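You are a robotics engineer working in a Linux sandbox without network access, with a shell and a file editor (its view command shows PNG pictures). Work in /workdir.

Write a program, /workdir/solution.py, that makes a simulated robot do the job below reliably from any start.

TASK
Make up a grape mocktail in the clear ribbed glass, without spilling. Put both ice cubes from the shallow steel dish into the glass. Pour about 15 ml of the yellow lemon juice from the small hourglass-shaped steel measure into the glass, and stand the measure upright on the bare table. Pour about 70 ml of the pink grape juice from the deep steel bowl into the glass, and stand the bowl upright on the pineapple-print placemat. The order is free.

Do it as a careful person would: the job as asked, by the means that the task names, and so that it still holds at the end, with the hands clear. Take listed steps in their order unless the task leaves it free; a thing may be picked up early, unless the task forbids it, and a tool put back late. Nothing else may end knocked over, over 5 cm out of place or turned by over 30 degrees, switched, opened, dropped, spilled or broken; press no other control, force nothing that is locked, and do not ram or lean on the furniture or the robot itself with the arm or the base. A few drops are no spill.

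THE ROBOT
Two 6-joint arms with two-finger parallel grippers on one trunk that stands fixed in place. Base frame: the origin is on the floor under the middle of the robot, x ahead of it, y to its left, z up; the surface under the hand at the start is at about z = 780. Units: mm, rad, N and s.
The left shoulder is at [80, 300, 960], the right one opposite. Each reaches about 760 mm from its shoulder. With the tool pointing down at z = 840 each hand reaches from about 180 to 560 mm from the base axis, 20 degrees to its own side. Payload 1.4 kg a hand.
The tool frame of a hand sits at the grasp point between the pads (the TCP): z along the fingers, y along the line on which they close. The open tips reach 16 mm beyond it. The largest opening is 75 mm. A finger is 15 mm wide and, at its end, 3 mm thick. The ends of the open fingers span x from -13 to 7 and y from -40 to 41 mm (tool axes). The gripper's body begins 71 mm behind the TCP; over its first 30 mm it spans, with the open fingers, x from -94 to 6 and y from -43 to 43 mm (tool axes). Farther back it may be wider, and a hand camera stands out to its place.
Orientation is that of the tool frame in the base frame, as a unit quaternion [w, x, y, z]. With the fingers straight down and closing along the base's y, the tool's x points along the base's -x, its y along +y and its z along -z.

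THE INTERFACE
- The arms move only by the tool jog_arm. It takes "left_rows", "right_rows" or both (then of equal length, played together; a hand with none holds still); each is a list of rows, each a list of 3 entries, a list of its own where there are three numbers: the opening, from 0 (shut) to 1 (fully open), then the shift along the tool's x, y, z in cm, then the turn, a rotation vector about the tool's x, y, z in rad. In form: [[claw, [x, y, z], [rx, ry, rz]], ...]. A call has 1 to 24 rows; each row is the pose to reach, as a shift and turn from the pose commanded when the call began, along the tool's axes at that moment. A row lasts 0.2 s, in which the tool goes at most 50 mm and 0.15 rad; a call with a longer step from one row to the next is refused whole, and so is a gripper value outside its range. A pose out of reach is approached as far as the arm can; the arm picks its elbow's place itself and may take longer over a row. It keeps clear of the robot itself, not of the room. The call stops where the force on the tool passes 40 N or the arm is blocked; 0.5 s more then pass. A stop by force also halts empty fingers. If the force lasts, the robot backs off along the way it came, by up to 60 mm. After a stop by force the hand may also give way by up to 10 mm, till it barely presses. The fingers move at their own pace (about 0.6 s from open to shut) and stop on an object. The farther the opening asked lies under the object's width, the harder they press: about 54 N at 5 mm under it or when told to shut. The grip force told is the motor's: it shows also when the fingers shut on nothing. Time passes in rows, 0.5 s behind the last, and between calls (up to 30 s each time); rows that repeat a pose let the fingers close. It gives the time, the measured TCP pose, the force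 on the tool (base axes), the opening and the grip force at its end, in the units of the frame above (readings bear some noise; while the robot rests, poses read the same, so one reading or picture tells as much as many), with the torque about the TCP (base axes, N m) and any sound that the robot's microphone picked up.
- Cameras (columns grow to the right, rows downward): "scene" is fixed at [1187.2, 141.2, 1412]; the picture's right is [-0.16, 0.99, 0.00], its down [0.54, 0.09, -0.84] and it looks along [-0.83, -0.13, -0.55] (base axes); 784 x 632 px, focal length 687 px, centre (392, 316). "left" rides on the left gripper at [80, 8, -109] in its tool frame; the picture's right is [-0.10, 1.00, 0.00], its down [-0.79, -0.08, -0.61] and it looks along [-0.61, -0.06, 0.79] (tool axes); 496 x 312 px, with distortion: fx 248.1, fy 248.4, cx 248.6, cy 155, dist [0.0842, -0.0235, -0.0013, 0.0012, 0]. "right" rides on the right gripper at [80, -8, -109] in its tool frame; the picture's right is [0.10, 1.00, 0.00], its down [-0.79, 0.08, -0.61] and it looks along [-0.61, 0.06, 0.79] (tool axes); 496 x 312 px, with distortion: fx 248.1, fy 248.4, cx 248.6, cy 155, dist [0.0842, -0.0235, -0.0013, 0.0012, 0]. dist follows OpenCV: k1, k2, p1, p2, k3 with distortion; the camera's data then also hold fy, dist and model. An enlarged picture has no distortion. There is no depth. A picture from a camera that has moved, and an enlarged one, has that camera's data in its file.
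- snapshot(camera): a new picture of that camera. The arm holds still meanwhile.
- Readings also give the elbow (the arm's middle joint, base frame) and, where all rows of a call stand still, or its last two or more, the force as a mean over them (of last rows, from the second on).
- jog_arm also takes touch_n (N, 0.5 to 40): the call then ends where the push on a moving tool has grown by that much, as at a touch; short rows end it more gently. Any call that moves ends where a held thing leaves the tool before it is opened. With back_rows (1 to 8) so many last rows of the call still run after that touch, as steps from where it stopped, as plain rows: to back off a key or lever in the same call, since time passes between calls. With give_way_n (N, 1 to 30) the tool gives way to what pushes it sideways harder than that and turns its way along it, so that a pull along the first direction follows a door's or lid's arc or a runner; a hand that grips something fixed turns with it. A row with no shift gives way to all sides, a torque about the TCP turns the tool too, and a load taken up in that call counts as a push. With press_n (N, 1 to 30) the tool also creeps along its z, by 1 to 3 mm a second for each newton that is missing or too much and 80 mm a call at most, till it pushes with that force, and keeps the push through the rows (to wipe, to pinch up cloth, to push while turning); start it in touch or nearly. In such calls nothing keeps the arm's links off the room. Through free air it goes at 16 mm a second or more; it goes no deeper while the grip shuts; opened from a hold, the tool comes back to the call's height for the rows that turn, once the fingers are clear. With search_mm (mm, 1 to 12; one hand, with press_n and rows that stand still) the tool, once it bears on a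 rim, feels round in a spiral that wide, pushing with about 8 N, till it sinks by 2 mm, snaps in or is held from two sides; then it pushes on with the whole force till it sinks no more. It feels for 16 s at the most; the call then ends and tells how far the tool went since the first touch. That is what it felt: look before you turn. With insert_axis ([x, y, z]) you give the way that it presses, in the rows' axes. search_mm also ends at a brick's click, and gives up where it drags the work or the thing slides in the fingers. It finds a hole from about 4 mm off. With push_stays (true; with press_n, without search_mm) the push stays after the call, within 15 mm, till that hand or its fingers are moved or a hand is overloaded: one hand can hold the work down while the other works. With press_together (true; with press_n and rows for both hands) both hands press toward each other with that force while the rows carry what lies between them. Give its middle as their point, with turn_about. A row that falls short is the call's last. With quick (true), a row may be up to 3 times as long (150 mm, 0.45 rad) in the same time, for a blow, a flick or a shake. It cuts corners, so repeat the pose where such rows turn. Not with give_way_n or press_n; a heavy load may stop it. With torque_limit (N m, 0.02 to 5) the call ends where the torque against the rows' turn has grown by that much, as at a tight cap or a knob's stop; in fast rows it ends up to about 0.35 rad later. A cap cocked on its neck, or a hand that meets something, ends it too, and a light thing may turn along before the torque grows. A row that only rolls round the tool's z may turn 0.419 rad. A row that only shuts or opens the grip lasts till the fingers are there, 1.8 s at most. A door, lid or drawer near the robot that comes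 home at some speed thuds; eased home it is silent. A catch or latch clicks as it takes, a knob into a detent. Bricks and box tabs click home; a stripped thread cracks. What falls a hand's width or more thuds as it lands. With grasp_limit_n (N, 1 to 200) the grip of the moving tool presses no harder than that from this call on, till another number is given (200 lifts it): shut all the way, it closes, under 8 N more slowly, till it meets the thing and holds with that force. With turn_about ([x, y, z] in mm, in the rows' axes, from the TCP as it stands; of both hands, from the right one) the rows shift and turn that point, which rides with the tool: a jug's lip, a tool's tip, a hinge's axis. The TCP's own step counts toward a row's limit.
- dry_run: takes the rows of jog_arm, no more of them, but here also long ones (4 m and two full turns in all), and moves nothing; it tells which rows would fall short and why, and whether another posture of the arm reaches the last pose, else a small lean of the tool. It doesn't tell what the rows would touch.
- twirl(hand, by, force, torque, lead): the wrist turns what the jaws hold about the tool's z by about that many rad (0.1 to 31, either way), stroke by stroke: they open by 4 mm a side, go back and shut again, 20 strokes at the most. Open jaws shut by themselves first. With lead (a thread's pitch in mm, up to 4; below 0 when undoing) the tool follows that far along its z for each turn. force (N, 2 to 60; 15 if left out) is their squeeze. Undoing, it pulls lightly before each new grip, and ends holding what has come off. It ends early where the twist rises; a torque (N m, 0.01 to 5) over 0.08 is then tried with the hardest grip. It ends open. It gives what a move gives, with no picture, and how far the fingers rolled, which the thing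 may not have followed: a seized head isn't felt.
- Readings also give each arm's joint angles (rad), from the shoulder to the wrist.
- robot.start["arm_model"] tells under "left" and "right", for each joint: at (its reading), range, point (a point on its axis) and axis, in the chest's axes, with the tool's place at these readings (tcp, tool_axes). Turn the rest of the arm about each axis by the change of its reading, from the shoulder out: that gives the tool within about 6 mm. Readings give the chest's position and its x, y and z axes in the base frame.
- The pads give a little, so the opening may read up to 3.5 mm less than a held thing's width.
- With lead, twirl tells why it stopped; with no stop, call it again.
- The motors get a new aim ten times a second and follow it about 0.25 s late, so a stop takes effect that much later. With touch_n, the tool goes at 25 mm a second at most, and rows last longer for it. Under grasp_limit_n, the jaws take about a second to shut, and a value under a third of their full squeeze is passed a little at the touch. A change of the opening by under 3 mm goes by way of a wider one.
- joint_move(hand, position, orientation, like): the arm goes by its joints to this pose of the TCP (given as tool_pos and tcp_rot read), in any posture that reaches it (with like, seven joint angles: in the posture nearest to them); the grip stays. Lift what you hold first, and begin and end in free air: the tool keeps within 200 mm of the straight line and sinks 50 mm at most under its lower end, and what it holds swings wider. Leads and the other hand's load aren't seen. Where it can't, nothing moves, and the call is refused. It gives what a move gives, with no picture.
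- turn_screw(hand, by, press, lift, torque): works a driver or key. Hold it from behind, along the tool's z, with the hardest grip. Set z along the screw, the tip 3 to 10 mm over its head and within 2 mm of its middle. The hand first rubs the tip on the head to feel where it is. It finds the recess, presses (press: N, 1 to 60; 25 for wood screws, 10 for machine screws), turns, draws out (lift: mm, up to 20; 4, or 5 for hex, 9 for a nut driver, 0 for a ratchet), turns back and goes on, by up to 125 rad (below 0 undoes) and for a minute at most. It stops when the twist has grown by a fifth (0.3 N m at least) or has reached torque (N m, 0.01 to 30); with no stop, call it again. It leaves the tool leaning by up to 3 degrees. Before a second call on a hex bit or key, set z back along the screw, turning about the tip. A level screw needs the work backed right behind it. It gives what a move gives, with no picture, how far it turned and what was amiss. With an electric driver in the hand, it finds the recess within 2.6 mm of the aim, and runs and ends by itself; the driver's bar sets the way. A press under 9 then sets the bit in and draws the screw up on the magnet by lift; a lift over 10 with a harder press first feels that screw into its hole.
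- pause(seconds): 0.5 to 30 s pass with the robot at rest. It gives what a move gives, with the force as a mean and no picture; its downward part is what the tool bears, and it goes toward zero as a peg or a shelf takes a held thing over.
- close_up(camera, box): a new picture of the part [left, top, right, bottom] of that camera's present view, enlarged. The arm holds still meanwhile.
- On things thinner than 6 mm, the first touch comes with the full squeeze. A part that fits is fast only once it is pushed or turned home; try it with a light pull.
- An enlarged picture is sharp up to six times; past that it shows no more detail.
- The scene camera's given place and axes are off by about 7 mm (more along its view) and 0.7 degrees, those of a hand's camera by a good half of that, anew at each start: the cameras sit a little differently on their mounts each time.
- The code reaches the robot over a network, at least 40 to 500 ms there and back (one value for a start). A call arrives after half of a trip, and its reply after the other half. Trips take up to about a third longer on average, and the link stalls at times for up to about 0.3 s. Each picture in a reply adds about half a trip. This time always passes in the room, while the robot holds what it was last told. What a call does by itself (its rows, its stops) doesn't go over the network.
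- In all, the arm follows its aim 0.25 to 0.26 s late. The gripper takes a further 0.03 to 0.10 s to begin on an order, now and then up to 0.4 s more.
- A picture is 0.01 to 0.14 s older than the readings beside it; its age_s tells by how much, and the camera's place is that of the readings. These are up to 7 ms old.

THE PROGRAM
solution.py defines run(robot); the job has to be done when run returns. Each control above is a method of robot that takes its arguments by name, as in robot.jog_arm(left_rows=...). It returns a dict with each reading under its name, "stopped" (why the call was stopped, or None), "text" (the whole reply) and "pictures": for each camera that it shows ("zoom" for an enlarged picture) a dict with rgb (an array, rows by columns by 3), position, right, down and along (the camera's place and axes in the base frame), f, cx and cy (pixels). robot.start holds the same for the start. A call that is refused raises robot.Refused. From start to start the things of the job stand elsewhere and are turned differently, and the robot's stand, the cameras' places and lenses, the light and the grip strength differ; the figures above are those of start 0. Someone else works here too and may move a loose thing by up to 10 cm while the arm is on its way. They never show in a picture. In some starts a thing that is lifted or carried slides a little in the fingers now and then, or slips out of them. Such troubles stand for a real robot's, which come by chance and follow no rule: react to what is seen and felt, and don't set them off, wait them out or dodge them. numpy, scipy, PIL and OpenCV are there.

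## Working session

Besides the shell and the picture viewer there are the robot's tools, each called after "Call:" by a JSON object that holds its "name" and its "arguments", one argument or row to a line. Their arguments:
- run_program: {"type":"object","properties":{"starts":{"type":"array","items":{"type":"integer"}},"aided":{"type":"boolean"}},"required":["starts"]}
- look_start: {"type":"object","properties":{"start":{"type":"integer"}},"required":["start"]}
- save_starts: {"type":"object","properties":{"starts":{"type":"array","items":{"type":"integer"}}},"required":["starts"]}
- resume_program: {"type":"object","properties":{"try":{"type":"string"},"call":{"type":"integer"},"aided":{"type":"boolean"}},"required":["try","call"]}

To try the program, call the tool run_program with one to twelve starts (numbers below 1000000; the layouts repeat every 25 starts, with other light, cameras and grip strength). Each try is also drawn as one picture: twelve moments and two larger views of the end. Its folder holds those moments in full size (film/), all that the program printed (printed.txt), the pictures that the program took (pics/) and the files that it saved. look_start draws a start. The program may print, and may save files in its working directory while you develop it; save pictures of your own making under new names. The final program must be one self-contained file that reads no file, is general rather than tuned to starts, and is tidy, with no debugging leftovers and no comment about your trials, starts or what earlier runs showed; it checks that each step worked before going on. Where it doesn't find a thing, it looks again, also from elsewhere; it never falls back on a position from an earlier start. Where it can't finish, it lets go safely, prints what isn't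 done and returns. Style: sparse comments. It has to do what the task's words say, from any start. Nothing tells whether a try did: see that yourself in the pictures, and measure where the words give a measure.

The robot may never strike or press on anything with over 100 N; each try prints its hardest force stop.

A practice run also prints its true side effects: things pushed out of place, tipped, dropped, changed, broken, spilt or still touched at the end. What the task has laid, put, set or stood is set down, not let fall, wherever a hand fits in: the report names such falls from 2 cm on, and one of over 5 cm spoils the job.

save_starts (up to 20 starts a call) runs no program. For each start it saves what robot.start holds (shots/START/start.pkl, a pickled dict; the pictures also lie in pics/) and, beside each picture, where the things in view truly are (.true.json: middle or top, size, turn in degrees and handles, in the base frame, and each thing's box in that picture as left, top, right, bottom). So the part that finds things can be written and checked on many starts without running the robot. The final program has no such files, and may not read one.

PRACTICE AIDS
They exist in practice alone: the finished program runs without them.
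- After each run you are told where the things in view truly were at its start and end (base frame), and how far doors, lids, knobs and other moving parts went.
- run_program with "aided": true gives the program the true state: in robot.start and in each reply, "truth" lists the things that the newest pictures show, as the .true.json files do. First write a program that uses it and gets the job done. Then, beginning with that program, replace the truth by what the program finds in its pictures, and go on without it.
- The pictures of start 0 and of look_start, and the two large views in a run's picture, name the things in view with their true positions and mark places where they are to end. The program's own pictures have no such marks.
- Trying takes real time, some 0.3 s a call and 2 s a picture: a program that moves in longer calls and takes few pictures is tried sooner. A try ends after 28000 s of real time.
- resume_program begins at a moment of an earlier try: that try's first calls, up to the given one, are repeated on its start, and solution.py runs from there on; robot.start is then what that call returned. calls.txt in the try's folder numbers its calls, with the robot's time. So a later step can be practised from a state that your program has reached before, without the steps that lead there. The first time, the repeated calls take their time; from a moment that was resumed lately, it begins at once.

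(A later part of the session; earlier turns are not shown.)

```bash
cd /workdir && cat src/00_base.py src/05_things.py src/10_kin.py
```

```text
"""Grape mocktail: two ice cubes, then lemon juice, then grape juice go into the ribbed glass.

Lengths are in mm, angles in rad, volumes in ml. A pose is a 4x4 matrix in the table's frame,
which is the base frame as corrected by sighting the placemat with all three cameras.
"""
from contextlib import suppress
from functools import partial

import cv2
import numpy as np
from scipy.ndimage import maximum_filter
from scipy.optimize import least_squares
from scipy.spatial.transform import Rotation

DEG = np.pi / 180
X, Y, UP = np.eye(3)
TABLE = 780.0
MAT_TOP = TABLE + 1
MAT_HALF = np.array([180.0, 260.0])
CUBE, CUBE_HEIGHT, DISH_FLOOR = 24.0, 21.0, TABLE + 2


class Trouble(Exception):
    """A step cannot go on as planned."""


class Moved(Trouble):
    """Something is no longer where it was seen."""


# Geometry

def norm(v):
    return np.linalg.norm(v, axis=-1)


def unit(v):
    return v / norm(v)[..., None]


def heading(angle):
    return np.stack([np.cos(angle), np.sin(angle), np.zeros_like(angle)], -1)


def bearing(v):
    return np.arctan2(v[..., 1], v[..., 0])


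def wrap(angle, period=2 * np.pi):
    return (angle + period / 2) % period - period / 2


def around(n):
    return np.arange(n) * 2 * np.pi / n


def combinations(*axes):
    return [a.ravel() for a in np.meshgrid(*axes, indexing='ij')]


def joined(*groups):
    return [np.concatenate(arrays) for arrays in zip(*groups)]


def shift(v):
    v = np.asarray(v, float)
    T = np.tile(np.eye(4), v.shape[:-1] + (1, 1))
    T[..., :3, 3] = v
    return T


def turn(axis, angle=1.0):
    v = np.asarray(axis, float) * np.asarray(angle, float)[..., None]
    T = np.tile(np.eye(4), v.shape[:-1] + (1, 1))
    T[..., :3, :3] = Rotation.from_rotvec(v.reshape(-1, 3)).as_matrix().reshape(v.shape + (3,))
    return T


def turn_of(T):
    return Rotation.from_matrix(T[..., :3, :3].reshape(-1, 3, 3)).as_rotvec().reshape(T.shape[:-2] + (3,))


def origin(T):
    return T[..., :3, 3]


def inverse(T):
    return np.linalg.inv(T)


def place(T, points):
    return np.asarray(points, float) @ np.swapaxes(T[..., :3, :3], -1, -2) + (
        T[..., None, :3, 3] if np.ndim(points) > 1 else origin(T))


def level_turn(T):
    """The turn about the vertical that leaves only the lean of a pose."""
    return np.arctan2(T[1, 0] - T[0, 1], T[0, 0] + T[1, 1])


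def lean(T):
    return np.arccos(np.clip(T[..., 2, 2], -1, 1))


def between(a, b, n):
    return a + np.linspace(0, 1, n).reshape((n,) + (1,) * np.ndim(a)) * (b - a)


# The vessels

class Vessel:
    """A round vessel. Its frame sits in the middle of its rim; outline lists (depth under the rim, radius)."""

    wall, stands_on, flanks = np.inf, TABLE, 0.0

    def __init__(self):
        self.depths, self.radii = np.array(self.outline, float).T
        self.radius, self.height = self.radii[0], self.depths[-1]
        self.top = self.stands_on + self.height
        self.at = None

    def girth(self, depth):
        return np.interp(depth, self.depths, self.radii)

    def ring(self, n=72):
        return heading(around(n)) * (self.radius - self.bead) - self.bead * UP

    def rim(self, eye):
        """The rim's edges as seen by an eye in the vessel's frame: points, their directions and their weights."""
        ring = self.ring()
        along = np.cross(UP, unit(ring))
        bead = self.bead * unit(np.cross(along, eye - ring)) * np.sign(eye[2])
        shown = (((eye - ring) * ring).sum(1) > 0) | (unit(eye)[2] > .1)
        return joined((ring + bead, along, .7 * shown), (ring - bead, along, .3 * shown))

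    def contour(self, eye):
        """Like rim, with the flanks and the foot as well."""
        depth, side = combinations(np.linspace(.12, .96, 30) * self.height, [-1, 1])
        girth, slope = self.girth(depth), self.girth(depth + .5) - self.girth(depth - .5)
        cosine = (girth - slope * (eye[2] + depth)) / norm(eye[:2])
        out, foot = heading(bearing(eye) + side * np.arccos(cosine.clip(-1, 1))), heading(around(40))
        points, ways, shown = joined(
            (out * girth[:, None] - np.outer(depth, UP), out * slope[:, None] - UP, abs(cosine) < .8),
            (foot * self.radii[-1] - self.height * UP, np.cross(UP, foot), foot @ eye > 0))
        for gone in np.arange(3, 120, 3):
            p = points + gone * unit(eye - points)
            shown &= norm(p[:, :2]) >= np.interp(-p[:, 2], self.depths, self.radii + gone / 16 - 1, 0, 0)
        return joined(self.rim(eye), (points, ways, self.flanks * shown))

    def shore(self, depth, eye):
        """Like rim, for the edge of a juice that stands at a depth under the rim."""
        out = heading(around(90))
        points = out * (self.girth(depth) - .8) - depth * UP
        in_mouth = points + (eye - points) * depth / (eye[2] + depth)
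        return points, np.cross(UP, out), norm(in_mouth) < .9 * self.radius

    def skin(self):
        depth, angle = combinations(np.linspace(0, self.height, 6), around(20))
        return heading(angle) * self.girth(depth)[:, None] - depth[:, None] * UP

    def distance(self, points):
        d = points - self.at
        aside = norm(d[..., :2]) - self.girth(-d[..., 2])
        aside = np.maximum(aside, -aside - self.wall)
        return np.where((aside > 0) & (d[..., 2] > 0), np.hypot(aside, d[..., 2]), np.maximum(aside, d[..., 2]))


def slanted(slant):
    """Fingers down; a positive slant lowers the camera's side."""
    return turn(Y, np.pi - np.asarray(slant))


class Glass(Vessel):
    name, outline, bead, wall = 'glass', [(0, 34), (115, 29)], .9, 2.5


class Dish(Vessel):
    name, outline, bead, wall = 'ice dish', [(0, 78), (36, 71)], 1.3, 5.5


class Measure(Vessel):
    """Keeps 10 of its 25 ml at its last tilt. It has to be tipped briskly, or the juice creeps down its side."""

    name, outline, bead, flanks = 'measure', [(0, 21.5), (53, 8.6), (88, 19)], .4, 1.0
    opening, widths, hover = 64, (13, 31), 85
    mass, juice, keeps, levels = .045, 25, 10, [(6, 19), (22, 33)]
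    ready, last, slack, pace = 18 * DEG, 56.5 * DEG, 4.5 * DEG, (300, 1.3, 0)
    spins, insets = around(24), (np.array([0, 18, 40]) * DEG, [-8, 19, 32])

    def grips(self):
        """At the waist: the tool in the vessel's frame, the way out of that grip, and how awkward it is."""
        for slant in (-40, -33, -46):
            grip = shift(-(self.depths[1] - 1) * UP) @ slanted(slant * DEG) @ shift([1, 0, -3])
            yield grip, UP, abs(slant + 40) / 40

    def room_to_spare(self, on_mat):
        """How far a place lies inside the bare strip of table between the robot and the placemat."""
        return ([95, 400] - abs(on_mat[..., :2] + [MAT_HALF[0] + 115, 0])).min(-1)


class Bowl(Vessel):
    """Keeps 20 of its 90 ml at its last tilt."""

    name, outline, bead = 'bowl', [(0, 70), (3, 70), (10, 60.5), (20, 55.3), (35, 50.4), (62, 44.5)], 1.3
    stands_on = MAT_TOP
    opening, widths, hover = 30, (1.5, 13), 60
    mass, juice, keeps, levels = .16, 90, 20, [(46.5, 52), (55, 61)]
    ready, last, slack, pace = 30 * DEG, 56 * DEG, 2 * DEG, (100, .21, 1)
    spins, insets = np.arange(75, 286, 15) * DEG, (np.array([0, 30]) * DEG, [8, 25])

    def grips(self):
        """On the wall, where the outer finger bridges from the rim's bead to the side."""
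        for slant, depth in ((25, 22), (35, 22), (45, 22), (50, 19), (57, 17), (63, 15), (68, 14)):
            bridge = depth + min(7 / np.sin(slant * DEG), 13 / np.cos(slant * DEG))
            wall = shift([self.radius - 3, 0, -self.bead]) @ turn(Y, 19 * DEG + np.arctan(7.4 / bridge))
            for quarter in (-np.pi / 2, np.pi / 2):
                grip = wall @ shift(-depth * UP) @ turn(UP, quarter) @ slanted(slant * DEG)
                yield grip, wall[:3, 2], slant / 400 + (22 - depth) / 30

    def room_to_spare(self, on_mat):
        return (MAT_HALF - 50 - abs(on_mat[..., :2])).min(-1)


# The arms. Joints: yaw, shoulder, elbow, wrist pitch, wrist swing, roll.

SIDES = {'left': 1.0, 'right': -1.0}
UPPER, FORE, BEND, LINK, HAND, CRANK = 264.0, 252.3, 0.2403, 74.0, 166.4, 44.0
LOW = np.array([-2.58, -1.535, 0.42, -1.535, -1.50, -2.059])
HIGH = np.array([2.58, 2.059, 3.054, 1.535, 1.50, 2.059])
LINK_MASS = np.array([1.2, 0.85, 0.45, 0.35, 0.6])
STIFFNESS = np.array([80, 80, 80, 10, 10, 10])
WOBBLE = np.array([.06, .015, .03, .04, .04, .02]) * DEG


def root(side):
    return np.array([60.0, 300.0 * SIDES[side], 960.0])


def chain(side, q):
    """Tool pose, and a point on each joint's axis with that axis, of an ideal arm."""
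    out = heading(q[..., 0])
    across = np.cross(UP, out)

    def way(a):
        return np.sin(a)[..., None] * out + np.cos(a)[..., None] * UP

    pitch = q[..., 1] + q[..., 2] + q[..., 3]
    shoulder = root(side) + 20 * out
    elbow = shoulder + UPPER * way(q[..., 1])
    wrist = elbow + FORE * way(q[..., 1] + q[..., 2] - BEND)
    knuckle = wrist + LINK * way(pitch)
    T = (shift(knuckle) @ turn(UP, q[..., 0]) @ turn(Y, pitch) @ turn(X, q[..., 4]) @ turn(UP, q[..., 5])
         @ shift([CRANK, 0, HAND]))
    points = np.stack([shoulder - 20 * out, shoulder, elbow, wrist, knuckle, knuckle], -2)
    axes = np.stack([UP + 0 * out, across, across, across, way(pitch + np.pi / 2), T[..., :3, 2]], -2)
    return T, points, axes


def solve(side, T):
    """Joints of an ideal arm for tool poses; NaN where out of reach."""
    k = place(T, [-CRANK, 0, -HAND]) - root(side)
    yaw = bearing(k)
    M = turn(UP, -yaw) @ T
    pitch = np.arctan2(M[..., 0, 2], M[..., 2, 2]) % (2 * np.pi)
    r = norm(k[..., :2]) - 20 - LINK * np.sin(pitch)
    z = k[..., 2] - LINK * np.cos(pitch)
    c = (r * r + z * z - UPPER ** 2 - FORE ** 2) / (2 * UPPER * FORE)
    bend = np.arccos(np.where(abs(c) <= 1, c, np.nan))
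    lift = np.arctan2(r, z) - np.arctan2(FORE * np.sin(bend), UPPER + FORE * c)
    return np.stack([yaw, lift, bend + BEND, pitch - lift - bend - BEND,
                     -np.arcsin(np.clip(M[..., 1, 2], -1, 1)), np.arctan2(M[..., 1, 0], M[..., 1, 1])], -1)


def leeway(q):
    return np.nan_to_num(np.minimum(q - LOW, HIGH - q).min(-1), nan=-9.0)


def weight_torque(points, axes, where, mass):
    return (np.cross(where[..., None, :] - points, -0.00981 * mass * UP) * axes).sum(-1)


def own_torque(side, q):
    T, P, axes = chain(side, q)
    middles = [(P[..., i, :] + P[..., i + 1, :]) / 2 for i in (1, 2, 3, 4)] + [P[..., 4, :] + 60 * T[..., :3, 2]]
    return sum(weight_torque(P, axes, c, m) * (np.arange(6) <= i + 1)
               for i, (c, m) in enumerate(zip(middles, LINK_MASS)))


def flex(weight, rub=0.0):
    """How far the joints give and shift in their gears under the torques of weight and friction (N m)."""
    return .06 * (weight + rub) / STIFFNESS + .184 * DEG * np.tanh((weight + .24 * rub) / .086)


def small_move(v):
    return shift(v[..., :3]) @ turn(v[..., 3:])


class Rig:
    """How the real arms and cameras differ from their readings, and where the placemat lies."""

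    ARM = {'foot': [4.5, 3.5, 3.5, .12 * DEG, .4 * DEG, .1 * DEG],
           'zero': np.array([.8, .7, .6, 2.3, 1.8, 2.2]) * DEG,
           'mount': [3.5, 3, 5.5, .3 * DEG, .3 * DEG, .3 * DEG]}
    SHARED = {'scene': [6, 6, 10, .5 * DEG, .5 * DEG, .5 * DEG],
              'mat': [50, 50, 0, 0, 0, 5 * DEG],
              'trunk': [.5 * DEG, 1.5 * DEG, .6 * DEG]}

    def __init__(self):
        spreads = dict(self.SHARED, **{s + k: v for s in SIDES for k, v in self.ARM.items()})
        ends = np.cumsum([len(v) for v in spreads.values()])
        self.part = {k: slice(e - len(v), e) for (k, v), e in zip(spreads.items(), ends)}
        self.spread = np.concatenate(list(spreads.values()))
        self.x = np.zeros(len(self.spread))
        self.mat_guess = np.eye(4)

    def __getitem__(self, name):
        return self.x[self.part[name]] * self.spread[self.part[name]]

    def mat(self):
        return self.mat_guess @ small_move(self['mat'])

    def stand(self, side):
        foot = root(side) - 110 * UP
        middle = foot * [1, 0, 1]
        return (shift(middle) @ turn(self['trunk']) @ shift(foot - middle) @ small_move(self[side + 'foot'])
                @ shift(-foot))

    def error(self, side, q):
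        return self[side + 'zero'] + flex(own_torque(side, np.nan_to_num(q)))

    def tool(self, side, q):
        return self.stand(side) @ chain(side, q + self.error(side, q))[0]

    def joints(self, side, T):
        q = solve(side, inverse(self.stand(side)) @ T)
        return q - self.error(side, q - self.error(side, q))

    def adjust(self, misses, rounds=3):
        """Robust Gauss-Newton on the misses (in standard deviations), held by the prior spreads."""
        for _ in range(rounds):
            r, columns = misses(), []
            for i in range(len(self.x)):
                self.x[i] += 1e-3
                columns.append((misses() - r) * 1e3 if self.spread[i] else 0 * r)
                self.x[i] -= 1e-3
            J = np.array(columns)
            weighted = J / np.maximum(abs(r) / max(.7, np.percentile(abs(r), 93)), 1) ** 2
            self.x -= np.linalg.solve(weighted @ J.T + np.eye(len(self.x)), weighted @ r + self.x)
```

```bash
cd /workdir && cat src/70_scout.py src/80_job.py
```

```text
# Keeping track of things

class Scout:
    """Finds the vessels and the ice, and notices when they have been moved."""

    def __init__(self, body):
        self.body, self.rig, self.in_sight = body, body.rig, set()

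    def on_worktop(self, points):
        on_mat = place(inverse(self.rig.mat()), points)
        return (abs(on_mat[..., 0] + 110) < 350) & (abs(on_mat[..., 1]) < 480)

    def sightings(self, vessel, spot, wanted, moves=2):
        """Views that show the vessel standing at a spot, each with the place it gives; none if too few do."""
        found, denied = [], 0
        for views in self.body.looks(spot + vessel.ring(), 16, moves):
            for view in views:
                at, certainty = fit_standing(view, vessel, spot)
                if certainty > .47 and norm(at - spot) < 7:
                    found.append((view, at))
                else:
                    denied += 1
            if len(found) >= wanted:
                return found
            if denied > 1 + len(found):
                break
        return []

    def search(self, vessel):
        """Sightings of a vessel from two sides, near its last place if it had one."""
        everywhere = place(self.rig.mat(), [-110, 0, 0]), 560
        for middle, half in [everywhere] if vessel.at is None else [(vessel.at, 180), everywhere]:
            area = level_grid(np.r_[middle[:2], vessel.top], half - 60, half / 8).reshape(-1, 3)
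            views, tried = list(self.body.overview) if vessel.at is None else [], []
            for more in filter(None, self.body.looks(area[self.on_worktop(area)], vessel.radius + 10, 3)):
                views += more
                for spot in rim_spots(views, vessel, middle, half + 20, self.on_worktop, len(tried) + 2):
                    if all(norm(spot - earlier) > 5 for earlier in tried):
                        tried.append(spot)
                        found = self.sightings(vessel, spot, 2)
                        if found and not (isinstance(vessel, Dish) and holds_grapes(*found[-1])):
                            return found
        raise Trouble(f'the {vessel.name} is not to be seen standing anywhere')

    def locate(self, vessel):
        self.in_sight.discard(vessel)
        found = vessel.at is not None and self.sightings(vessel, vessel.at, 1) or self.search(vessel)
        # The working hand's own camera shares its errors, and a steep view doesn't depend on heights.
        own = self.body.at_work and self.body.at_work.side
        weights = [unit(origin(view.pose()) - at)[2] ** 4 * (4 if view.camera == own else 1) for view, at in found]
        vessel.at = np.average([at for _, at in found], 0, weights)
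        self.in_sight.add(vessel)

    def check(self, vessel):
        before = vessel.at
        self.locate(vessel)
        if norm(vessel.at - before) >= 7:
            raise Moved(f'the {vessel.name} has been moved')

    def in_hand(self, vessel, arm, grip):
        """The pose of a held vessel as seen."""
        points, views, rough = vessel.skin() if vessel.flanks else vessel.ring(), [], arm.tool() @ inverse(grip)
        for more in filter(None, self.body.looks(place(rough, points), 20, 2, -1.0, held=True)):
            views += more
            rough = fit_slip(views, vessel, arm.tool(), grip)
            fine = fit_finely(views, vessel, rough, arm.side)
            if fine is not None:
                return fine
        if any(Trace(view, vessel.rim, rough).support(.5) > .55 for view in views):
            return rough
        raise Trouble(f'the {vessel.name} is not to be seen in the hand')

    def level_has_sunk(self, vessel, pose):
        for views in self.body.looks(place(pose, vessel.ring()), 12, 2, 25 * DEG, held=True):
            for view in views:
                higher, right = (shore_support(view, vessel, pose, depths) for depths in vessel.levels)
                if right > max(higher + .1, .33):
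                    return True
        return False

    def cube_at(self, spot, lowest=25 * DEG, least=.45):
        for views in self.body.looks(spot + 15 * BALL, 22, 1, lowest):
            cubes = [cube for view in views
                     for cube in find_cubes(view, spot, 30, lambda grid: norm(grid - spot) < 9, 2)]
            certainty, pose = max(cubes, key=lambda cube: cube[0], default=(0, None))
            if certainty > least:
                return pose
        return None

    def cubes_in_dish(self, dish, moves):
        middle = np.r_[dish.at[:2], DISH_FLOOR + CUBE_HEIGHT]
        for views in self.body.looks(dish.at + dish.ring(), 5, moves, 65 * DEG):
            cubes = [pose for view in views if view.sees(dish.at + dish.ring()).mean() > .8
                     for certainty, pose in find_cubes(view, middle, 85, lambda grid: norm(grid - middle) < 64)
                     if certainty > .52]
            if cubes:
                return cubes
        return []

    def stray_cubes(self, places):
        """Cubes that lie on the table around any of the places."""
        def open_ground(grid):
            return self.on_worktop(grid) & np.all([norm((grid - v.at)[..., :2]) > v.radii[-1] + 8
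                                                   for v in self.body.vessels if v.at is not None], 0)

        tried = []
        for middle in (np.r_[p[:2], TABLE + CUBE_HEIGHT + 1] for p in places):
            for views in self.body.looks(level_grid(middle, 130, 26).reshape(-1, 3), 30, 2):
                cubes = [cube for view in views for cube in find_cubes(view, middle, 200, open_ground, 10)[:2]]
                for certainty, pose in sorted(cubes, key=lambda cube: -cube[0]):
                    if certainty > .45 and all(norm(origin(pose) - earlier) > 8 for earlier in tried):
                        tried.append(origin(pose))
                        cube = self.cube_at(origin(pose), 62 * DEG, .62)
                        if cube is not None:
                            return [cube]
        raise Trouble('an ice cube is not to be seen')


# The job

class Job:
    """Each step can be taken up again from wherever a trouble left it."""

    def __init__(self, robot):
        self.vessels = self.glass, self.dish, self.measure, self.bowl = Glass(), Dish(), Measure(), Bowl()
        self.body = Body(robot, self.vessels)
        self.rig, self.scout = self.body.rig, Scout(self.body)
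        self.arm = self.body.arms['left']
        self.held = self.grip = self.home = self.way_out = None
        self.cubes_in, self.lost_at, self.served = 0, [], set()

    def joints(self, T):
        return self.rig.joints(self.arm.side, T)

    def employ(self, arm):
        self.arm = self.body.at_work = arm
        self.make_way()

    def make_way(self):
        self.body.park(self.body.other(self.arm))

    def check(self, *vessels):
        for vessel in vessels:
            self.scout.check(vessel)
        self.make_way()

    def locate(self, *vessels):
        self.body.at_work = None
        for vessel in vessels:
            self.scout.locate(vessel)

    def come_above(self, poses):
        """Travels to above the first pose that it finds a way to, and looks whether the way down is still clear."""
        arm, body = self.arm, self.body
        body.rise(arm)
        for choice, pose in enumerate(poses):
            down = way_up(body.room(arm), self.joints(pose))[::-1]
            path = body.way(arm, down[0], self.grip)
            if path is not None:
                arm.follow(path, CARRY if len(arm.cargo) else FREE)
                self.check(*(v for v in self.vessels if v in self.scout.in_sight and v.distance(origin(pose)) < 260))
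                return choice, down
        raise Trouble(f'the {arm.side} arm finds no clear way')

    def hold(self, vessel, grip):
        self.held, self.grip, vessel.at = vessel, grip, None
        self.scout.in_sight.discard(vessel)
        self.arm.carry(place(inverse(grip), vessel.skin()), vessel.mass + vessel.juice / 1000)

    def regard(self):
        """Looks how the vessel sits in the fingers, and gives its pose."""
        pose = self.scout.in_hand(self.held, self.arm, self.grip)
        self.hold(self.held, inverse(pose) @ self.arm.tool())
        return pose

    def release(self, opening):
        self.held = self.grip = None
        self.arm.carry()
        self.arm.grip(opening)

    # Ice

    def add_ice(self):
        while self.dish not in self.served:
            if len(self.arm.cargo) and not self.held and len(self.drop_poses(self.arm)):
                self.drop_cube()
            self.let_go()
            self.locate(self.glass, self.dish)
            cubes = self.scout.cubes_in_dish(self.dish, 1 if self.cubes_in + len(self.lost_at) >= 2 else 3)
            if cubes or self.cubes_in < 2:
                self.take_cube(cubes or self.scout.stray_cubes(self.lost_at[::-1] + [self.dish.at, self.glass.at]))
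            else:
                self.served.add(self.dish)

    def take_cube(self, cubes, opening=38):
        grips, awkward = cube_grips()
        lifts, plans = shift(np.outer([0, 20, 60], UP)), []
        for arm in self.body.arms.values():
            room = self.body.room(arm, opening=opening, floor=TABLE - 10)
            room.other = np.zeros((1, 3)), np.zeros(1)
            for cube in cubes if len(self.drop_poses(arm)) else ():
                worth = merit(room, self.rig.joints(arm.side, lifts @ (cube @ grips)[:, None]), 6, 0) - awkward
                plans.append((worth.max(), arm, cube, grips[worth.argmax()]))
        worth, arm, cube, grip = max(plans, key=lambda plan: plan[0], default=[-1] * 4)
        if worth < -.9:
            raise Trouble('an ice cube is out of reach')
        self.employ(arm)
        arm.claw = opening
        arm.follow(self.come_above([lifts[2] @ cube @ grip])[1], CARRY)
        arm.line(shift(34 * UP) @ cube @ grip)
        arm.settle(2.5)
        seen = self.scout.cube_at(origin(cube))
        if seen is None:
            raise Moved('an ice cube has been moved')
        self.make_way()
        pose = seen @ turn(UP, np.pi / 2 * np.round((level_turn(cube) - level_turn(seen)) / (np.pi / 2))) @ grip
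        try:
            arm.line(shift(30 * UP) @ pose)
            arm.line(pose)
            arm.settle()
            arm.grip(0, grasp_limit_n=20)
            if not 16 < arm.opening < 31:
                self.release(opening)
                raise Trouble('the fingers did not get hold of the ice cube')
            arm.carry(place(inverse(grip), CUBE * .7 * BALL - CUBE_HEIGHT / 2 * UP))
            self.home = pose
        finally:
            arm.line(lifts[2] @ pose)

    def drop_poses(self, arm):
        poses = shift(self.glass.at - 4 * UP) @ turn(UP, around(36)) @ slanted(20 * DEG) @ shift(2 * X)
        q = self.rig.joints(arm.side, shift(np.outer([0, 55], UP)) @ poses[:, None])
        room = self.body.room(arm, opening=32, load=())
        room.other = np.zeros((1, 3)), np.zeros(1)
        return poses[ranking(merit(room, q, 6, 2), .1 * travel(q[:, 1], arm.goal))]

    def drop_cube(self):
        arm, glass = self.arm, self.glass
        self.employ(arm)
        poses, planned_at = self.drop_poses(arm)[:4], glass.at
        choice, _ = self.come_above(shift(55 * UP) @ poses)
        pose = shift(glass.at - planned_at) @ poses[choice]
        try:
            arm.line(shift(36 * UP) @ pose)
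            arm.settle(2.5)
            arm.line(pose)
            arm.settle(2)
            self.check(glass)
            arm.grip(0)
            if arm.opening < 14:
                raise Trouble('the ice cube has slipped out')
            self.release(arm.opening + 9)
            self.cubes_in += 1
        finally:
            arm.line(shift(55 * UP) @ pose)

    # Juices

    def add_juice(self, vessel):
        if self.held is not vessel:
            self.let_go()
            if vessel in self.served and self.stands_right(vessel):
                return
            self.locate(self.glass, vessel)
            self.take(vessel)
        if vessel not in self.served:
            self.pour(vessel)
        self.stand(vessel)
        if not self.stands_right(vessel):
            raise Trouble(f'the {vessel.name} does not stand where it should')

    def stands_right(self, vessel):
        self.locate(vessel)
        return vessel.room_to_spare(place(inverse(self.rig.mat()), vessel.at)) > 0

    def pour_plans(self, arm, vessel, grip, room, start):
        """Directions and spins to pour with, the best first, and the merit of that one."""
        direction, spin = combinations(around(24), vessel.spins)
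        tilts = np.array([0, .25, .6, 1, 1.06]) * vessel.last
        poses = pour_poses(vessel, self.glass, direction[:, None], spin[:, None], tilts[None])
        q = self.rig.joints(arm.side, poses @ grip)
        worth = merit(room, q, 7)
        if worth.max() > 0:
            gaps = self.body.sight_gaps(arm, q[worth > 0, 2], self.glass.at + self.glass.ring(6), room.load)
            worth[worth > 0] *= np.interp((gaps > 0).mean(0), [0, .6], [.6, 1])
        order = ranking(worth, .15 * travel(q[:, 0], start))
        return direction[order], spin[order], worth.max()

    def plan_take(self, vessel):
        plans, facings = [], turn(UP, around(72))
        for arm in self.body.arms.values():
            for grip, way, awkward in vessel.grips():
                lifts = shift(np.outer([0, .5, 1], vessel.hover * way))
                q = self.rig.joints(arm.side, shift(vessel.at) @ facings[:, None] @ lifts @ grip)
                worth = merit(self.body.room(arm, vessel, opening=vessel.opening), q)
                if worth.max() < 0:
                    continue
                load = place(inverse(grip), vessel.skin())
                room = self.body.room(arm, vessel, opening=np.mean(vessel.widths), load=load)
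                pouring = self.pour_plans(arm, vessel, grip, room, q[worth.argmax(), 0])[2]
                if pouring > 0:
                    plans.append((worth.max() + pouring - awkward, arm, grip, way, facings[worth.argmax()]))
        if not plans:
            raise Trouble(f'neither arm can take the {vessel.name} and pour it')
        return max(plans, key=lambda plan: plan[0])[1:]

    def take(self, vessel):
        self.clear_hands()
        arm, grip, way, facing = self.plan_take(vessel)
        self.employ(arm)
        arm.claw = vessel.opening
        arm.follow(self.come_above([shift(vessel.at) @ facing @ shift(vessel.hover * way) @ grip])[1], CARRY)
        self.check(vessel)
        pose = shift(vessel.at) @ facing
        try:
            arm.line(pose @ shift(.8 * vessel.hover * way) @ grip)
            arm.settle(3)
            arm.line(pose @ grip)
            arm.settle()
            self.check(vessel)
            arm.grip(0, grasp_limit_n=200)
            if not vessel.widths[0] < arm.opening < vessel.widths[1]:
                raise Trouble(f'the fingers did not get hold of the {vessel.name}')
        except Trouble:
            self.release(vessel.opening)
            arm.line(pose @ shift(vessel.hover * way) @ grip)
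            raise
        self.home, self.way_out = pose, inverse(grip) @ shift(vessel.hover * way) @ grip
        self.hold(vessel, grip)
        arm.line(shift(25 * UP) @ pose @ grip)

    def pour(self, vessel):
        arm, glass = self.arm, self.glass
        self.employ(arm)
        directions, spins, _ = self.pour_plans(arm, vessel, self.grip, self.body.room(arm), arm.goal)
        choice, _ = self.come_above(pour_poses(vessel, glass, directions[:12], spins[:12], np.zeros(1)) @ self.grip)

        def poses(*tilts):
            return pour_poses(vessel, glass, directions[choice], spins[choice], np.linspace(*tilts, 30)) @ self.grip

        def tip(first, last, pace):
            arm.follow(self.joints(poses(first, last)), pace)

        self.regard()
        self.make_way()
        arm.follow(way_up(self.body.room(arm), self.joints(poses(0, 0)[0]))[::-1], CARRY)
        try:
            tip(0, vessel.ready, (80, .25, 2))
            tilt = lean(self.regard())
            for _ in range(3):
                self.check(glass)
                first = min(tilt, vessel.last - vessel.pace[1] / 4)
                tip(tilt, first, CREEP)
                arm.settle()
                tip(first, vessel.last, vessel.pace)
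                arm.send([arm.aim] * 10)
                vessel.juice = vessel.keeps
                tilt = lean(self.regard())
                if tilt > vessel.last - vessel.slack:
                    break
        finally:
            self.make_way()
            tilt = lean(arm.tool() @ inverse(self.grip))
            tip(tilt, min(tilt, vessel.ready), (150, .5, 1))
            tip(min(tilt, vessel.ready), 0, CARRY)
        if not self.scout.level_has_sunk(vessel, self.regard()):
            raise Trouble(f'the juice in the {vessel.name} is not seen at the level that should remain')
        self.served.add(vessel)

    def stand(self, vessel, even_unseen=False):
        arm = self.arm
        self.employ(arm)
        spots = level_grid(origin(self.home), 180, 15).reshape(-1, 3)
        spots = spots[vessel.room_to_spare(place(inverse(self.rig.mat()), spots)) > 30]
        poses = (shift(spots)[:, None] @ turn(UP, around(36))).reshape(-1, 4, 4)
        tools = poses @ self.grip
        q = self.joints(np.stack([tools, shift(25 * UP) @ tools, tools @ self.way_out], 1))
        worth = merit(self.body.room(arm, opening=vessel.opening, floor=TABLE - 40), q, 30)
        poses = poses[ranking(worth, norm(origin(poses - self.home)) / 500 + .1 * travel(q[:, 0], arm.goal))[:12]]
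        choice, down = self.come_above(shift(25 * UP) @ poses @ self.grip)
        pose = poses[choice]
        arm.follow(down, CARRY)
        with suppress(*[Trouble] * even_unseen):
            self.regard()
        self.make_way()
        arm.line(shift(7 * UP) @ pose @ self.grip)
        arm.settle(2)
        arm.line(shift(-UP) @ pose @ self.grip, (20, .1, 1))
        arm.carry(arm.cargo)
        arm.follow([arm.goal])
        out = pose @ self.grip @ self.way_out
        vessel.at = origin(pose)
        self.release(vessel.opening)
        arm.line(out)
        self.body.rise(arm)

    # All together

    def recover(self):
        arm = self.arm
        if len(arm.cargo):
            arm.grip(0)
            if arm.opening < (self.held.widths[0] if self.held else 14):
                if self.held:
                    self.held.at = np.r_[origin(arm.tool() @ inverse(self.grip))[:2], self.held.top]
                else:
                    self.lost_at.append(origin(arm.tool()))
                self.release(10)
        self.body.rise(arm)

    def attempt(self, step, *arguments):
        """Takes a step until it works, and gives what stood in its way otherwise."""
        patience = 4
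        while True:
            try:
                self.recover()
                return step(*arguments)
            except (Trouble, self.body.robot.Refused) as trouble:
                patience -= .4 if isinstance(trouble, Moved) else 1
                if patience <= 0:
                    return trouble

    def let_go(self):
        if self.held:
            self.stand(self.held, even_unseen=True)
        elif len(self.arm.cargo):
            self.arm.follow(self.come_above([shift(60 * UP) @ self.home])[1], CARRY)
            self.arm.line(shift(5 * UP) @ self.home)
            self.release(self.arm.opening + 9)

    def clear_hands(self):
        self.let_go()
        for arm in self.body.arms.values():
            self.body.park(arm)


def run(robot):
    job = Job(robot)
    try:
        job.body.calibrate()
    except (Trouble, robot.Refused) as trouble:
        print(f'Nothing is done: {trouble}.')
        return
    for vessel in job.vessels:
        job.attempt(job.locate, vessel)
    steps = {'putting both ice cubes into the glass': [job.add_ice],
             'pouring the lemon juice and standing the measure on the table': [job.add_juice, job.measure],
             'pouring the grape juice and standing the bowl on the placemat': [job.add_juice, job.bowl],
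             'getting the hands clear': [job.clear_hands]}
    # The second round sees to it that each step still holds.
    troubles = {task: job.attempt(*steps[task]) for task in [*steps, *steps]}
    for task, trouble in troubles.items():
        if trouble:
            print(f'Not done: {task} ({trouble}).')
```

```bash
cd /workdir && cat dev/t34.py dev/t36.py dev/common.py exp/log.py exp/tape.py dev/lg.sh
```

```text
from common import *
import common
_sp=common.sight_print; _sg=common.sighting; last={}
def sg(view,spots,pixels,w):
    last.update(n=len(pixels),off=view.project(spots())-pixels,ext=np.ptp(spots(),axis=0)[:2]); return _sg(view,spots,pixels,w)
S=[]
def sp(view,scene):
    last.clear(); chi=(view.rig.x**2).sum(); s=_sp(view,scene)
    print(R.n,view.camera,'chi before %.0f'%chi,'rms so far',np.round([np.sqrt((m()**2).mean()) for m in S[-7:]],1),*( ['n',last['n'],'off',last['off'].mean(0),'ext',last['ext'].round()] if last else ['none']))
    if s: S.append(s)
    return s
common.sight_print=sp; common.sighting=sg
for run in sys.argv[1:]:
    R=Replay(run); j=Job(R); S.clear()
    try: j.body.calibrate()
    except AssertionError as e: print(e)
    print('chi',(j.rig.x**2).sum(),np.round([np.sqrt((m()**2).mean()) for m in S],1))
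from common import *
import common
_sg=common.sighting; D=[]
def sg(view,spots,pixels,w): D.append((view,spots,pixels,w,R.n,j.body.arms[view.camera].aim.copy(),j.body.arms[view.camera].q.copy(),view.rig.x.copy())); return _sg(view,spots,pixels,w)
common.sighting=sg
R=Replay(sys.argv[1]); j=Job(R); j.body.calibrate(); rig=j.rig
side=sys.argv[2]; DD=[d for d in D if d[0].camera==side]; rig.x[:]=DD[0][-1]; out=[]
for view,spots,pixels,w,n,aim,q,_ in DD:
    P=view.pose(); f=least_squares(lambda e:(view.project(spots(),P@small_move(e))-pixels).ravel(),np.zeros(6)); Q=P@small_move(f.x)
    print(n,'cam',f.x[:3].round(),(f.x[3:]/DEG).round(1),'world',origin(Q-P).round(),(P[:3,:3]@f.x[3:]/DEG).round(1),'at',origin(P).round())
    out.append((view.q,P,Q,view.read))
pickle.dump((rig,out),open('/tmp/c35.pkl','wb'))
print({k:v for k,v in R.T[27][2]['pictures']['right'].items() if k!='rgb'})
print([(n,[t['centre'] for t in R.T[n][2].get('truth') or [] if 'placemat' in t['name']]) for n in (7,24,27,30,42,44,66,68)])
x0=rig.x.copy()
for leave in [None]+list(range(len(DD))):
    def miss(x,all=False):
        rig.x[rig.part[side+'zero']]=x[:6]; rig.x[rig.part[side+'mount']]=x[6:12]; rig.x[rig.part[side+'foot']]=x[12:18]
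        if all: return [np.sqrt(((d[0].project(d[1]())-d[2])**2).mean()) for d in DD]
        return np.concatenate([(d[0].project(d[1]())-d[2]).ravel()*d[3] for i,d in enumerate(DD) if i!=leave]+[x])
    f=least_squares(miss,np.zeros(18)); print(leave,np.round(miss(f.x,True),1),f.x.round(1))
    if leave==0: xg=f.x.copy()
miss(xg); view,spots,pixels,w,n,aim,q,_=DD[0]
f=least_squares(lambda e:(view.project(spots(),view.pose(e))-pixels).ravel(),np.zeros(6)); print('view0 joint err',f.x/DEG,np.sqrt((f.fun**2).mean()))
P=view.pose(); f=least_squares(lambda e:(view.project(spots(),P@small_move(e))-pixels).ravel(),np.zeros(6)); Q=P@small_move(f.x); print(f.x[:3],f.x[3:]/DEG,'world',origin(Q-P),P[:3,:3]@f.x[3:]/DEG)
A=aims_of(R.T)
for n in range(24,31):
    nm,kw,r=R.T[n]; print(n,nm,[(k,len(v)) for k,v in kw.items()],r.get('clock'),r.get('right_wrist_force'),r.get('right_torque'),q_of(R.T,n,'right'),(A[n]['right']-q_of(R.T,n,'right'))/DEG)
print(R.T[26][2]['text'][:200]); print(np.array([r[1]+r[2] for r in R.T[26][1]['right_rows']])[-5:])
im=cv2.resize(bgr(view.rgb),None,fx=2,fy=2); c=np.c_[np.array([[1,1],[1,-1],[-1,-1],[-1,1],[1,1]])*MAT_HALF,np.zeros(5)]
draw(im,view,place(rig.mat(),densify(c,10)),(0,0,255),2); draw(im,view,spots(),(255,0,0),2)
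for u,v in zip(pixels,view.project(spots())): cv2.line(im,tuple(np.int32(u*2)),tuple(np.int32(v*2)),(0,160,0),1)
cv2.imwrite('/workdir/view/a.png',im)
import sys,glob,pickle,json,time
sys.path.insert(0,'/workdir/dev')
for _f in sorted(glob.glob('/workdir/src/*.py')): exec(compile(open(_f).read(),_f,'exec'))
from layouts import layout
def make_vessels(): return Glass(),Dish(),Measure(),Bowl()
from mont import mont
np.set_printoptions(precision=2,suppress=True,linewidth=200)
def start(s): return pickle.load(open(f'/workdir/shots/{s}/start.pkl','rb'))
def scene_rig(d):
    rig=Rig(); v=View(d['pictures']['scene'],rig,'scene'); rig.mat_guess=find_mat(v)
    for reach in (20,8,5):
        e=sight_mat_edges(v,reach); rig.adjust(e)
    return rig,v,e
def true_to_est(rig,L): return rig.mat()@inverse(shift([*L['mat'],MAT_TOP])@turn(UP,L['yaw']))
def bgr(a): return np.ascontiguousarray(np.uint8(np.clip(a,0,255))[...,::-1])
exec(open('/workdir/exp/rig0.py').read())
def loadpic(p):
    c=json.load(open(p+'.json')); c['rgb']=cv2.imread(p+'.png')[:,:,::-1].copy(); return c
def side_view(v,c,half,S,z0,z1):
    """picture resampled on the vertical plane through c that faces the camera"""
    d=unit((origin(v.pose())-c)*[1,1,0]); u=np.cross(UP,d)
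    a,z=np.meshgrid(np.arange(-half,half,1/S),np.arange(z1,z0,-1/S))
    return v.flatten(c*[1,1,0]+a[...,None]*u+z[...,None]*UP)[0]
def draw(im,v,P,col=(0,0,255),S=1,o=(0,0)):
    for u in (v.project(P)+.5-o)*S-.5: cv2.circle(im,tuple(np.int32(np.round(u*16))),10,col,-1,cv2.LINE_AA,4)
def tape(run):
    out=[]
    with open(f'/workdir/runs/{run}/tape.pkl','rb') as f:
        while True:
            try: out.append(pickle.load(f))
            except EOFError: return out
def pic_of(entry):
    p=list(entry[2]['pictures'].values())[0]; return dict(p,rgb=cv2.imdecode(p['rgb'],1))
def q_of(T,n,side):
    while side+'_joint angles' not in T[n][2]: n-=1
    j,s=T[n][2][side+'_joint angles'],SIDES[side]; return np.array([-s*j[0],j[1],j[3],j[4],-s*(j[5]-np.pi/2),-s*j[6]])
def view_of(T,n,rig):
    cam=T[n][1]['camera']; return View(pic_of(T[n]),rig,cam,*([] if cam=='scene' else [q_of(T,n,cam),actual_of(T,n,cam)]))
def survey(run):
    T=tape(run); x,mg,log=pickle.load(open(f'/workdir/runs/{run}/rig.pkl','rb')); rig=Rig(); rig.mat_guess=mg; out={}
    if glob.glob(f'/workdir/runs/{run}/x.pkl'): rig.x=pickle.load(open(f'/workdir/runs/{run}/x.pkl','rb'))
    for name,ns,qs,hs in log:
        out[name]=[]
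        for n,q,h in zip(ns,qs,hs):
            v=view_of(T,n,rig); fake_body(T,n,rig).masked(v,False); out[name].append(v)
    return rig,out,T
def shown(v,W=392):
    im=bgr(v.rgb); c,_=cv2.findContours(np.uint8(v.free<FAR),cv2.RETR_LIST,cv2.CHAIN_APPROX_SIMPLE); cv2.drawContours(im,c,-1,(0,255,0),2); return im
def sheet(ims,cols,path,W=392,H=316):
    rows=(len(ims)+cols-1)//cols; o=np.zeros((rows*H,cols*W,3),np.uint8)
    for i,im in enumerate(ims):
        k=min(W/im.shape[1],H/im.shape[0]); m=cv2.resize(im,(int(im.shape[1]*k),int(im.shape[0]*k)),interpolation=cv2.INTER_AREA); o[i//cols*H:i//cols*H+m.shape[0],i%cols*W:i%cols*W+m.shape[1]]=m
    cv2.imwrite(path,o)
class Replay:
    """feeds a tape's replies whatever is asked"""
    class Refused(Exception): pass
    def __init__(s,run):
        s.T=tape(run); s.n=0; s.start=s.un(s.T[0][2]); s.truth=s.start.get('truth'); s.clock=0
    def un(s,r): return dict(r,pictures={k:dict(p,rgb=cv2.imdecode(p['rgb'],1)) for k,p in r['pictures'].items()})
    def __getattr__(s,name):
        def call(**kw):
            s.n+=1
            if s.n>=len(s.T): raise EOFError
            assert s.T[s.n][0]==name,(s.n,s.T[s.n][0],name)
            if isinstance(s.T[s.n][2],str): raise s.Refused(s.T[s.n][2])
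            r=s.un(s.T[s.n][2]); s.truth=r.get('truth') or s.truth; s.clock=r.get('clock',s.clock); return r
        return call
def aims_of(T):
    P={s:chain(s,q_of(T,0,s))[0] for s in SIDES}; out=[]
    for name,kw,r in T:
        for s in SIDES:
            if s+'_rows' in kw: c,p,w=kw[s+'_rows'][-1]; P[s]=P[s]@small_move(np.r_[np.array(p)*10,w])
        out.append({s:solve(s,P[s]) for s in SIDES})
    return out
_A={}
def actual_of(T,n,s):
    if id(T) not in _A: _A[id(T)]=aims_of(T),T
    q=q_of(T,n,s); own=own_torque(s,q); return q+flex(own,STIFFNESS*(q-_A[id(T)][0][n][s]))-flex(own)
def sub(path,a,b):
    s=open(path).read(); assert s.count(a)==1,(path,a,s.count(a)); open(path,'w').write(s.replace(a,b))
class _A0: pass
def fake_body(T,n,rig):
    b=Body.__new__(Body); b.rig=rig; b.arms={}
    m=n
    while 'left_opening' not in T[m][2]: m-=1
    for s in SIDES:
        a=_A0(); a.side=s; a.q=q_of(T,n,s); a.opening=T[m][2][s+'_opening']; a.cargo=np.zeros((0,3)); a.tool=(lambda P:lambda:P)(rig.tool(s,a.q)); b.arms[s]=a
    return b
def shots(run):
    T=tape(run); x,mg,S=pickle.load(open(f'/workdir/runs/{run}/shots.pkl','rb')); rig=Rig(); rig.x=x; rig.mat_guess=mg; info={s[1]:s for s in S if s[0]=='view'}
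    def view(n):
        cam=T[n][1]['camera']; v=View(pic_of(T[n]),rig,cam,*([] if cam=='scene' else [q_of(T,n,cam),info[n][2]]))
        fake_body(T,n,rig).masked(v,False); v.n=n; return v
    return rig,T,view,[s[1:] for s in S if s[0]=='held']
def true_of(T,ns,name):
    return next((t for n in ns for t in T[n][2].get('truth') or [] if name in t['name']),None)
def crop(im,u,size=300,grow=.7):
    c=(u.min(0)+u.max(0))/2; h=np.ptp(u,axis=0).max()*grow; return cv2.resize(cv2.getRectSubPix(im,(int(2*h),)*2,tuple(c)),(size,size),interpolation=cv2.INTER_CUBIC)
def side_of(T,ns,rig,tool): return min(SIDES,key=lambda s:norm(origin(rig.tool(s,q_of(T,ns[0],s))-tool)))
def stands(run): return [s[1:] for s in pickle.load(open(f'/workdir/runs/{run}/shots.pkl','rb'))[2] if s[0]=='stands']

# ---- development only: log ----
import time as _time, traceback as _tb, pickle
np.set_printoptions(precision=1,suppress=True,linewidth=200)
_J=[]; _LOG=[]; _SHOTS=[]
def _log(*a):
    r=_J[0].body.robot
    if not _LOG: _LOG.append(open('log.txt','w'))
    print(f'{r.n:4} {r.clock:5.0f}',*a,file=_LOG[0],flush=True)
def _true(name):
    return [(t['centre'],t['tilt']) for t in _J[0].body.robot.truth or [] if name.split()[-1] in t['name'] and 'grape' not in t['name']]
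def _spy(cls,name,after=None,before=None):
    f=getattr(cls,name) if cls else globals()[name]
    def g(*a,**k):
        if before: before(*a,**k)
        try: out=f(*a,**k)
        except Exception as e:
            if not hasattr(e,'logged'):
                e.logged=1; _log('!!',name,type(e).__name__,e,[f.name for f in _tb.extract_tb(e.__traceback__) if f.name!='g'])
                if isinstance(e,Trouble): print(_J[0].body.robot.n,'!!',name,str(e)[:110])
            raise
        if after: after(out,*a,**k)
        return out
    setattr(cls,name,g) if cls else globals().__setitem__(name,g)
_spy(Job,'__init__',lambda o,s,r:(_J.clear(),_J.append(s),_LOG.clear(),_SHOTS.clear()))
for _n in ('take_cube','drop_cube','take','pour','stand','add_ice','add_juice'):
    _spy(Job,_n,None,lambda s,*a,_n=_n,**k:_log('==',_n,getattr(a[0],'name','') if a else ''))
_spy(Job,'plan_take',lambda o,s,v:_log('plan',o[0].side,'grip',origin(o[1]),'axis',o[1][:3,2]*10))
_spy(Job,'come_above',lambda o,s,p:_log('above',o[0],len(o[1]),s.arm.side,s.arm.q))
def _held(o,s): _log('HELD',place(o,[0,0,-s.held.height/2]),'tilt',round(lean(o)/DEG,1),'true',_true(s.held.name),'change',origin(s._g@inverse(s.grip)),turn_of(s._g@inverse(s.grip))/DEG,'opening',s.arm.opening)
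_spy(Job,'regard',_held,lambda s:setattr(s,'_g',s.grip))
_spy(Arm,'grip',lambda o,s,op,**k:_log('grip',round(op),'->',s.opening,'miss',origin(s.tool())-origin(s.rig.tool(s.side,s.goal))))
_spy(Body,'calibrate',lambda o,s:_log('calibrated chi',round((s.rig.x**2).sum()),len(s.overview)))
_spy(Body,'look_from_elsewhere',lambda o,s,arm,*a:_log('  elsewhere',arm.side,o))
_spy(Scout,'locate',lambda o,s,v:_log('locate',v.name,v.at,_true(v.name)))
_spy(Scout,'search',None,lambda s,v:_log('search',v.name))
_spy(Scout,'stray_cubes',None,lambda s,v:_log('stray',v))
_spy(None,'fit_standing',lambda o,w,v,spot:_log('  fit',v.name,w.camera,w.n,o[0]-spot,'%.2f'%o[1],'shown %.1f'%w.sees(spot+v.ring()).mean()))
_spy(None,'fit_slip',lambda o,views,v,tool,grip:_SHOTS.append(('held',[w.n for w in views],v.name,tool,grip)))
_spy(None,'fit_finely',lambda o,views,v,rough,side:_log('  fit_held',[(w.camera,w.n) for w in views],round(lean(rough)/DEG,1),o is not None))
_spy(None,'find_cubes',lambda o,w,*a:_log('  cubes',w.camera,w.n,[('%.2f'%c,origin(p)[:2].round().tolist()) for c,p in o[:3]],_true('cube')))
_spy(Scout,'sightings',lambda o,s,v,*a:_SHOTS.extend(('stands',w.n,v.name,at) for w,at in o))
def _shot(o,s,*a,**k): o.n=s.robot.n; _SHOTS.append(('view',o.n,o.q))
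_spy(Body,'shoot',_shot)
_run0=run
def run(robot):
    t=_time.time()
    try:
        _run0(robot)
        g=_J[0].glass
        if g.at is not None: _J[0].body.shoot('scene',np.vstack([g.at+g.ring(),g.at-115*UP+150*heading(around(12))]))
    finally:
        _log('end',round(_time.time()-t)); pickle.dump((_J[0].rig.x,_J[0].rig.mat_guess,_SHOTS),open('shots.pkl','wb'))
_spy(None,'shore_support',lambda o,w,v,P,d:_log('  shore',w.camera,w.n,d,'%.2f'%o))


# ---- development only: record and replay ----
import pickle as _pk, os as _os
def _pack(r):
    r=dict(r); r['pictures']={k:dict(p,rgb=cv2.imencode('.png',np.asarray(p['rgb'],np.uint8))[1]) for k,p in (r.get('pictures') or {}).items()}; return r
def _unpack(r):
    r=dict(r); r['pictures']={k:dict(p,rgb=cv2.imdecode(p['rgb'],1)) for k,p in r['pictures'].items()}; return r
def read_tape(path):
    out=[]
    with open(path,'rb') as f:
        while True:
            try: out.append(_pk.load(f))
            except EOFError: return out
class Tape:
    def __init__(s,robot,replay=None,upto=0,record=True):
        s._r=robot; s.Refused=robot.Refused; s._old=read_tape(f'/workdir/runs/{replay}/tape.pkl')[:upto+1] if replay else []
        s._f=open('tape.pkl','wb') if record else None; s.n=0
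        s.start=_unpack(s._old[0][2]) if replay else robot.start; s._put('start',{},s.start); s.truth=s.start.get('truth'); s.clock=0
    def _put(s,name,kw,r):
        if s._f: _pk.dump((name,kw,_pack(r) if isinstance(r,dict) else r),s._f); s._f.flush()
    def __getattr__(s,name):
        def call(**kw):
            s.n+=1
            if s.n<len(s._old):
                n0,k0,r=s._old[s.n]
                flat=lambda k:np.array([x for key in sorted(k) if key.endswith('_rows') for row in k[key] for x in (row[0],*row[1],*row[2])])
                if n0!=name or flat(k0).shape!=flat(kw).shape or not np.allclose(flat(k0),flat(kw),atol=2e-3): raise RuntimeError(f'replay differs at call {s.n}: {n0} vs {name}')
                r=_unpack(r) if isinstance(r,dict) else r
            else:
                try: r=getattr(s._r,name)(**kw)
                except s._r.Refused as e: r=str(e)
            s._put(name,kw,r)
            if isinstance(r,str): raise s.Refused(r)
            s.truth=r.get('truth') or s.truth; s.clock=r.get('clock',s.clock)
            return r
        return call
_run=run
def run(robot):
    _run(Tape(robot,*RESUME))
#!/bin/bash
# lg.sh run from to
awk -v a=$2 -v b=$3 '$1>=a && $1<=b' /workdir/runs/$1/log.txt | grep -v "  fit [gimb]" | grep -v " locate " | sed 's/\.0\([],]\)/\1/g; s/  */ /g' | cut -c1-${4:-190}
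```

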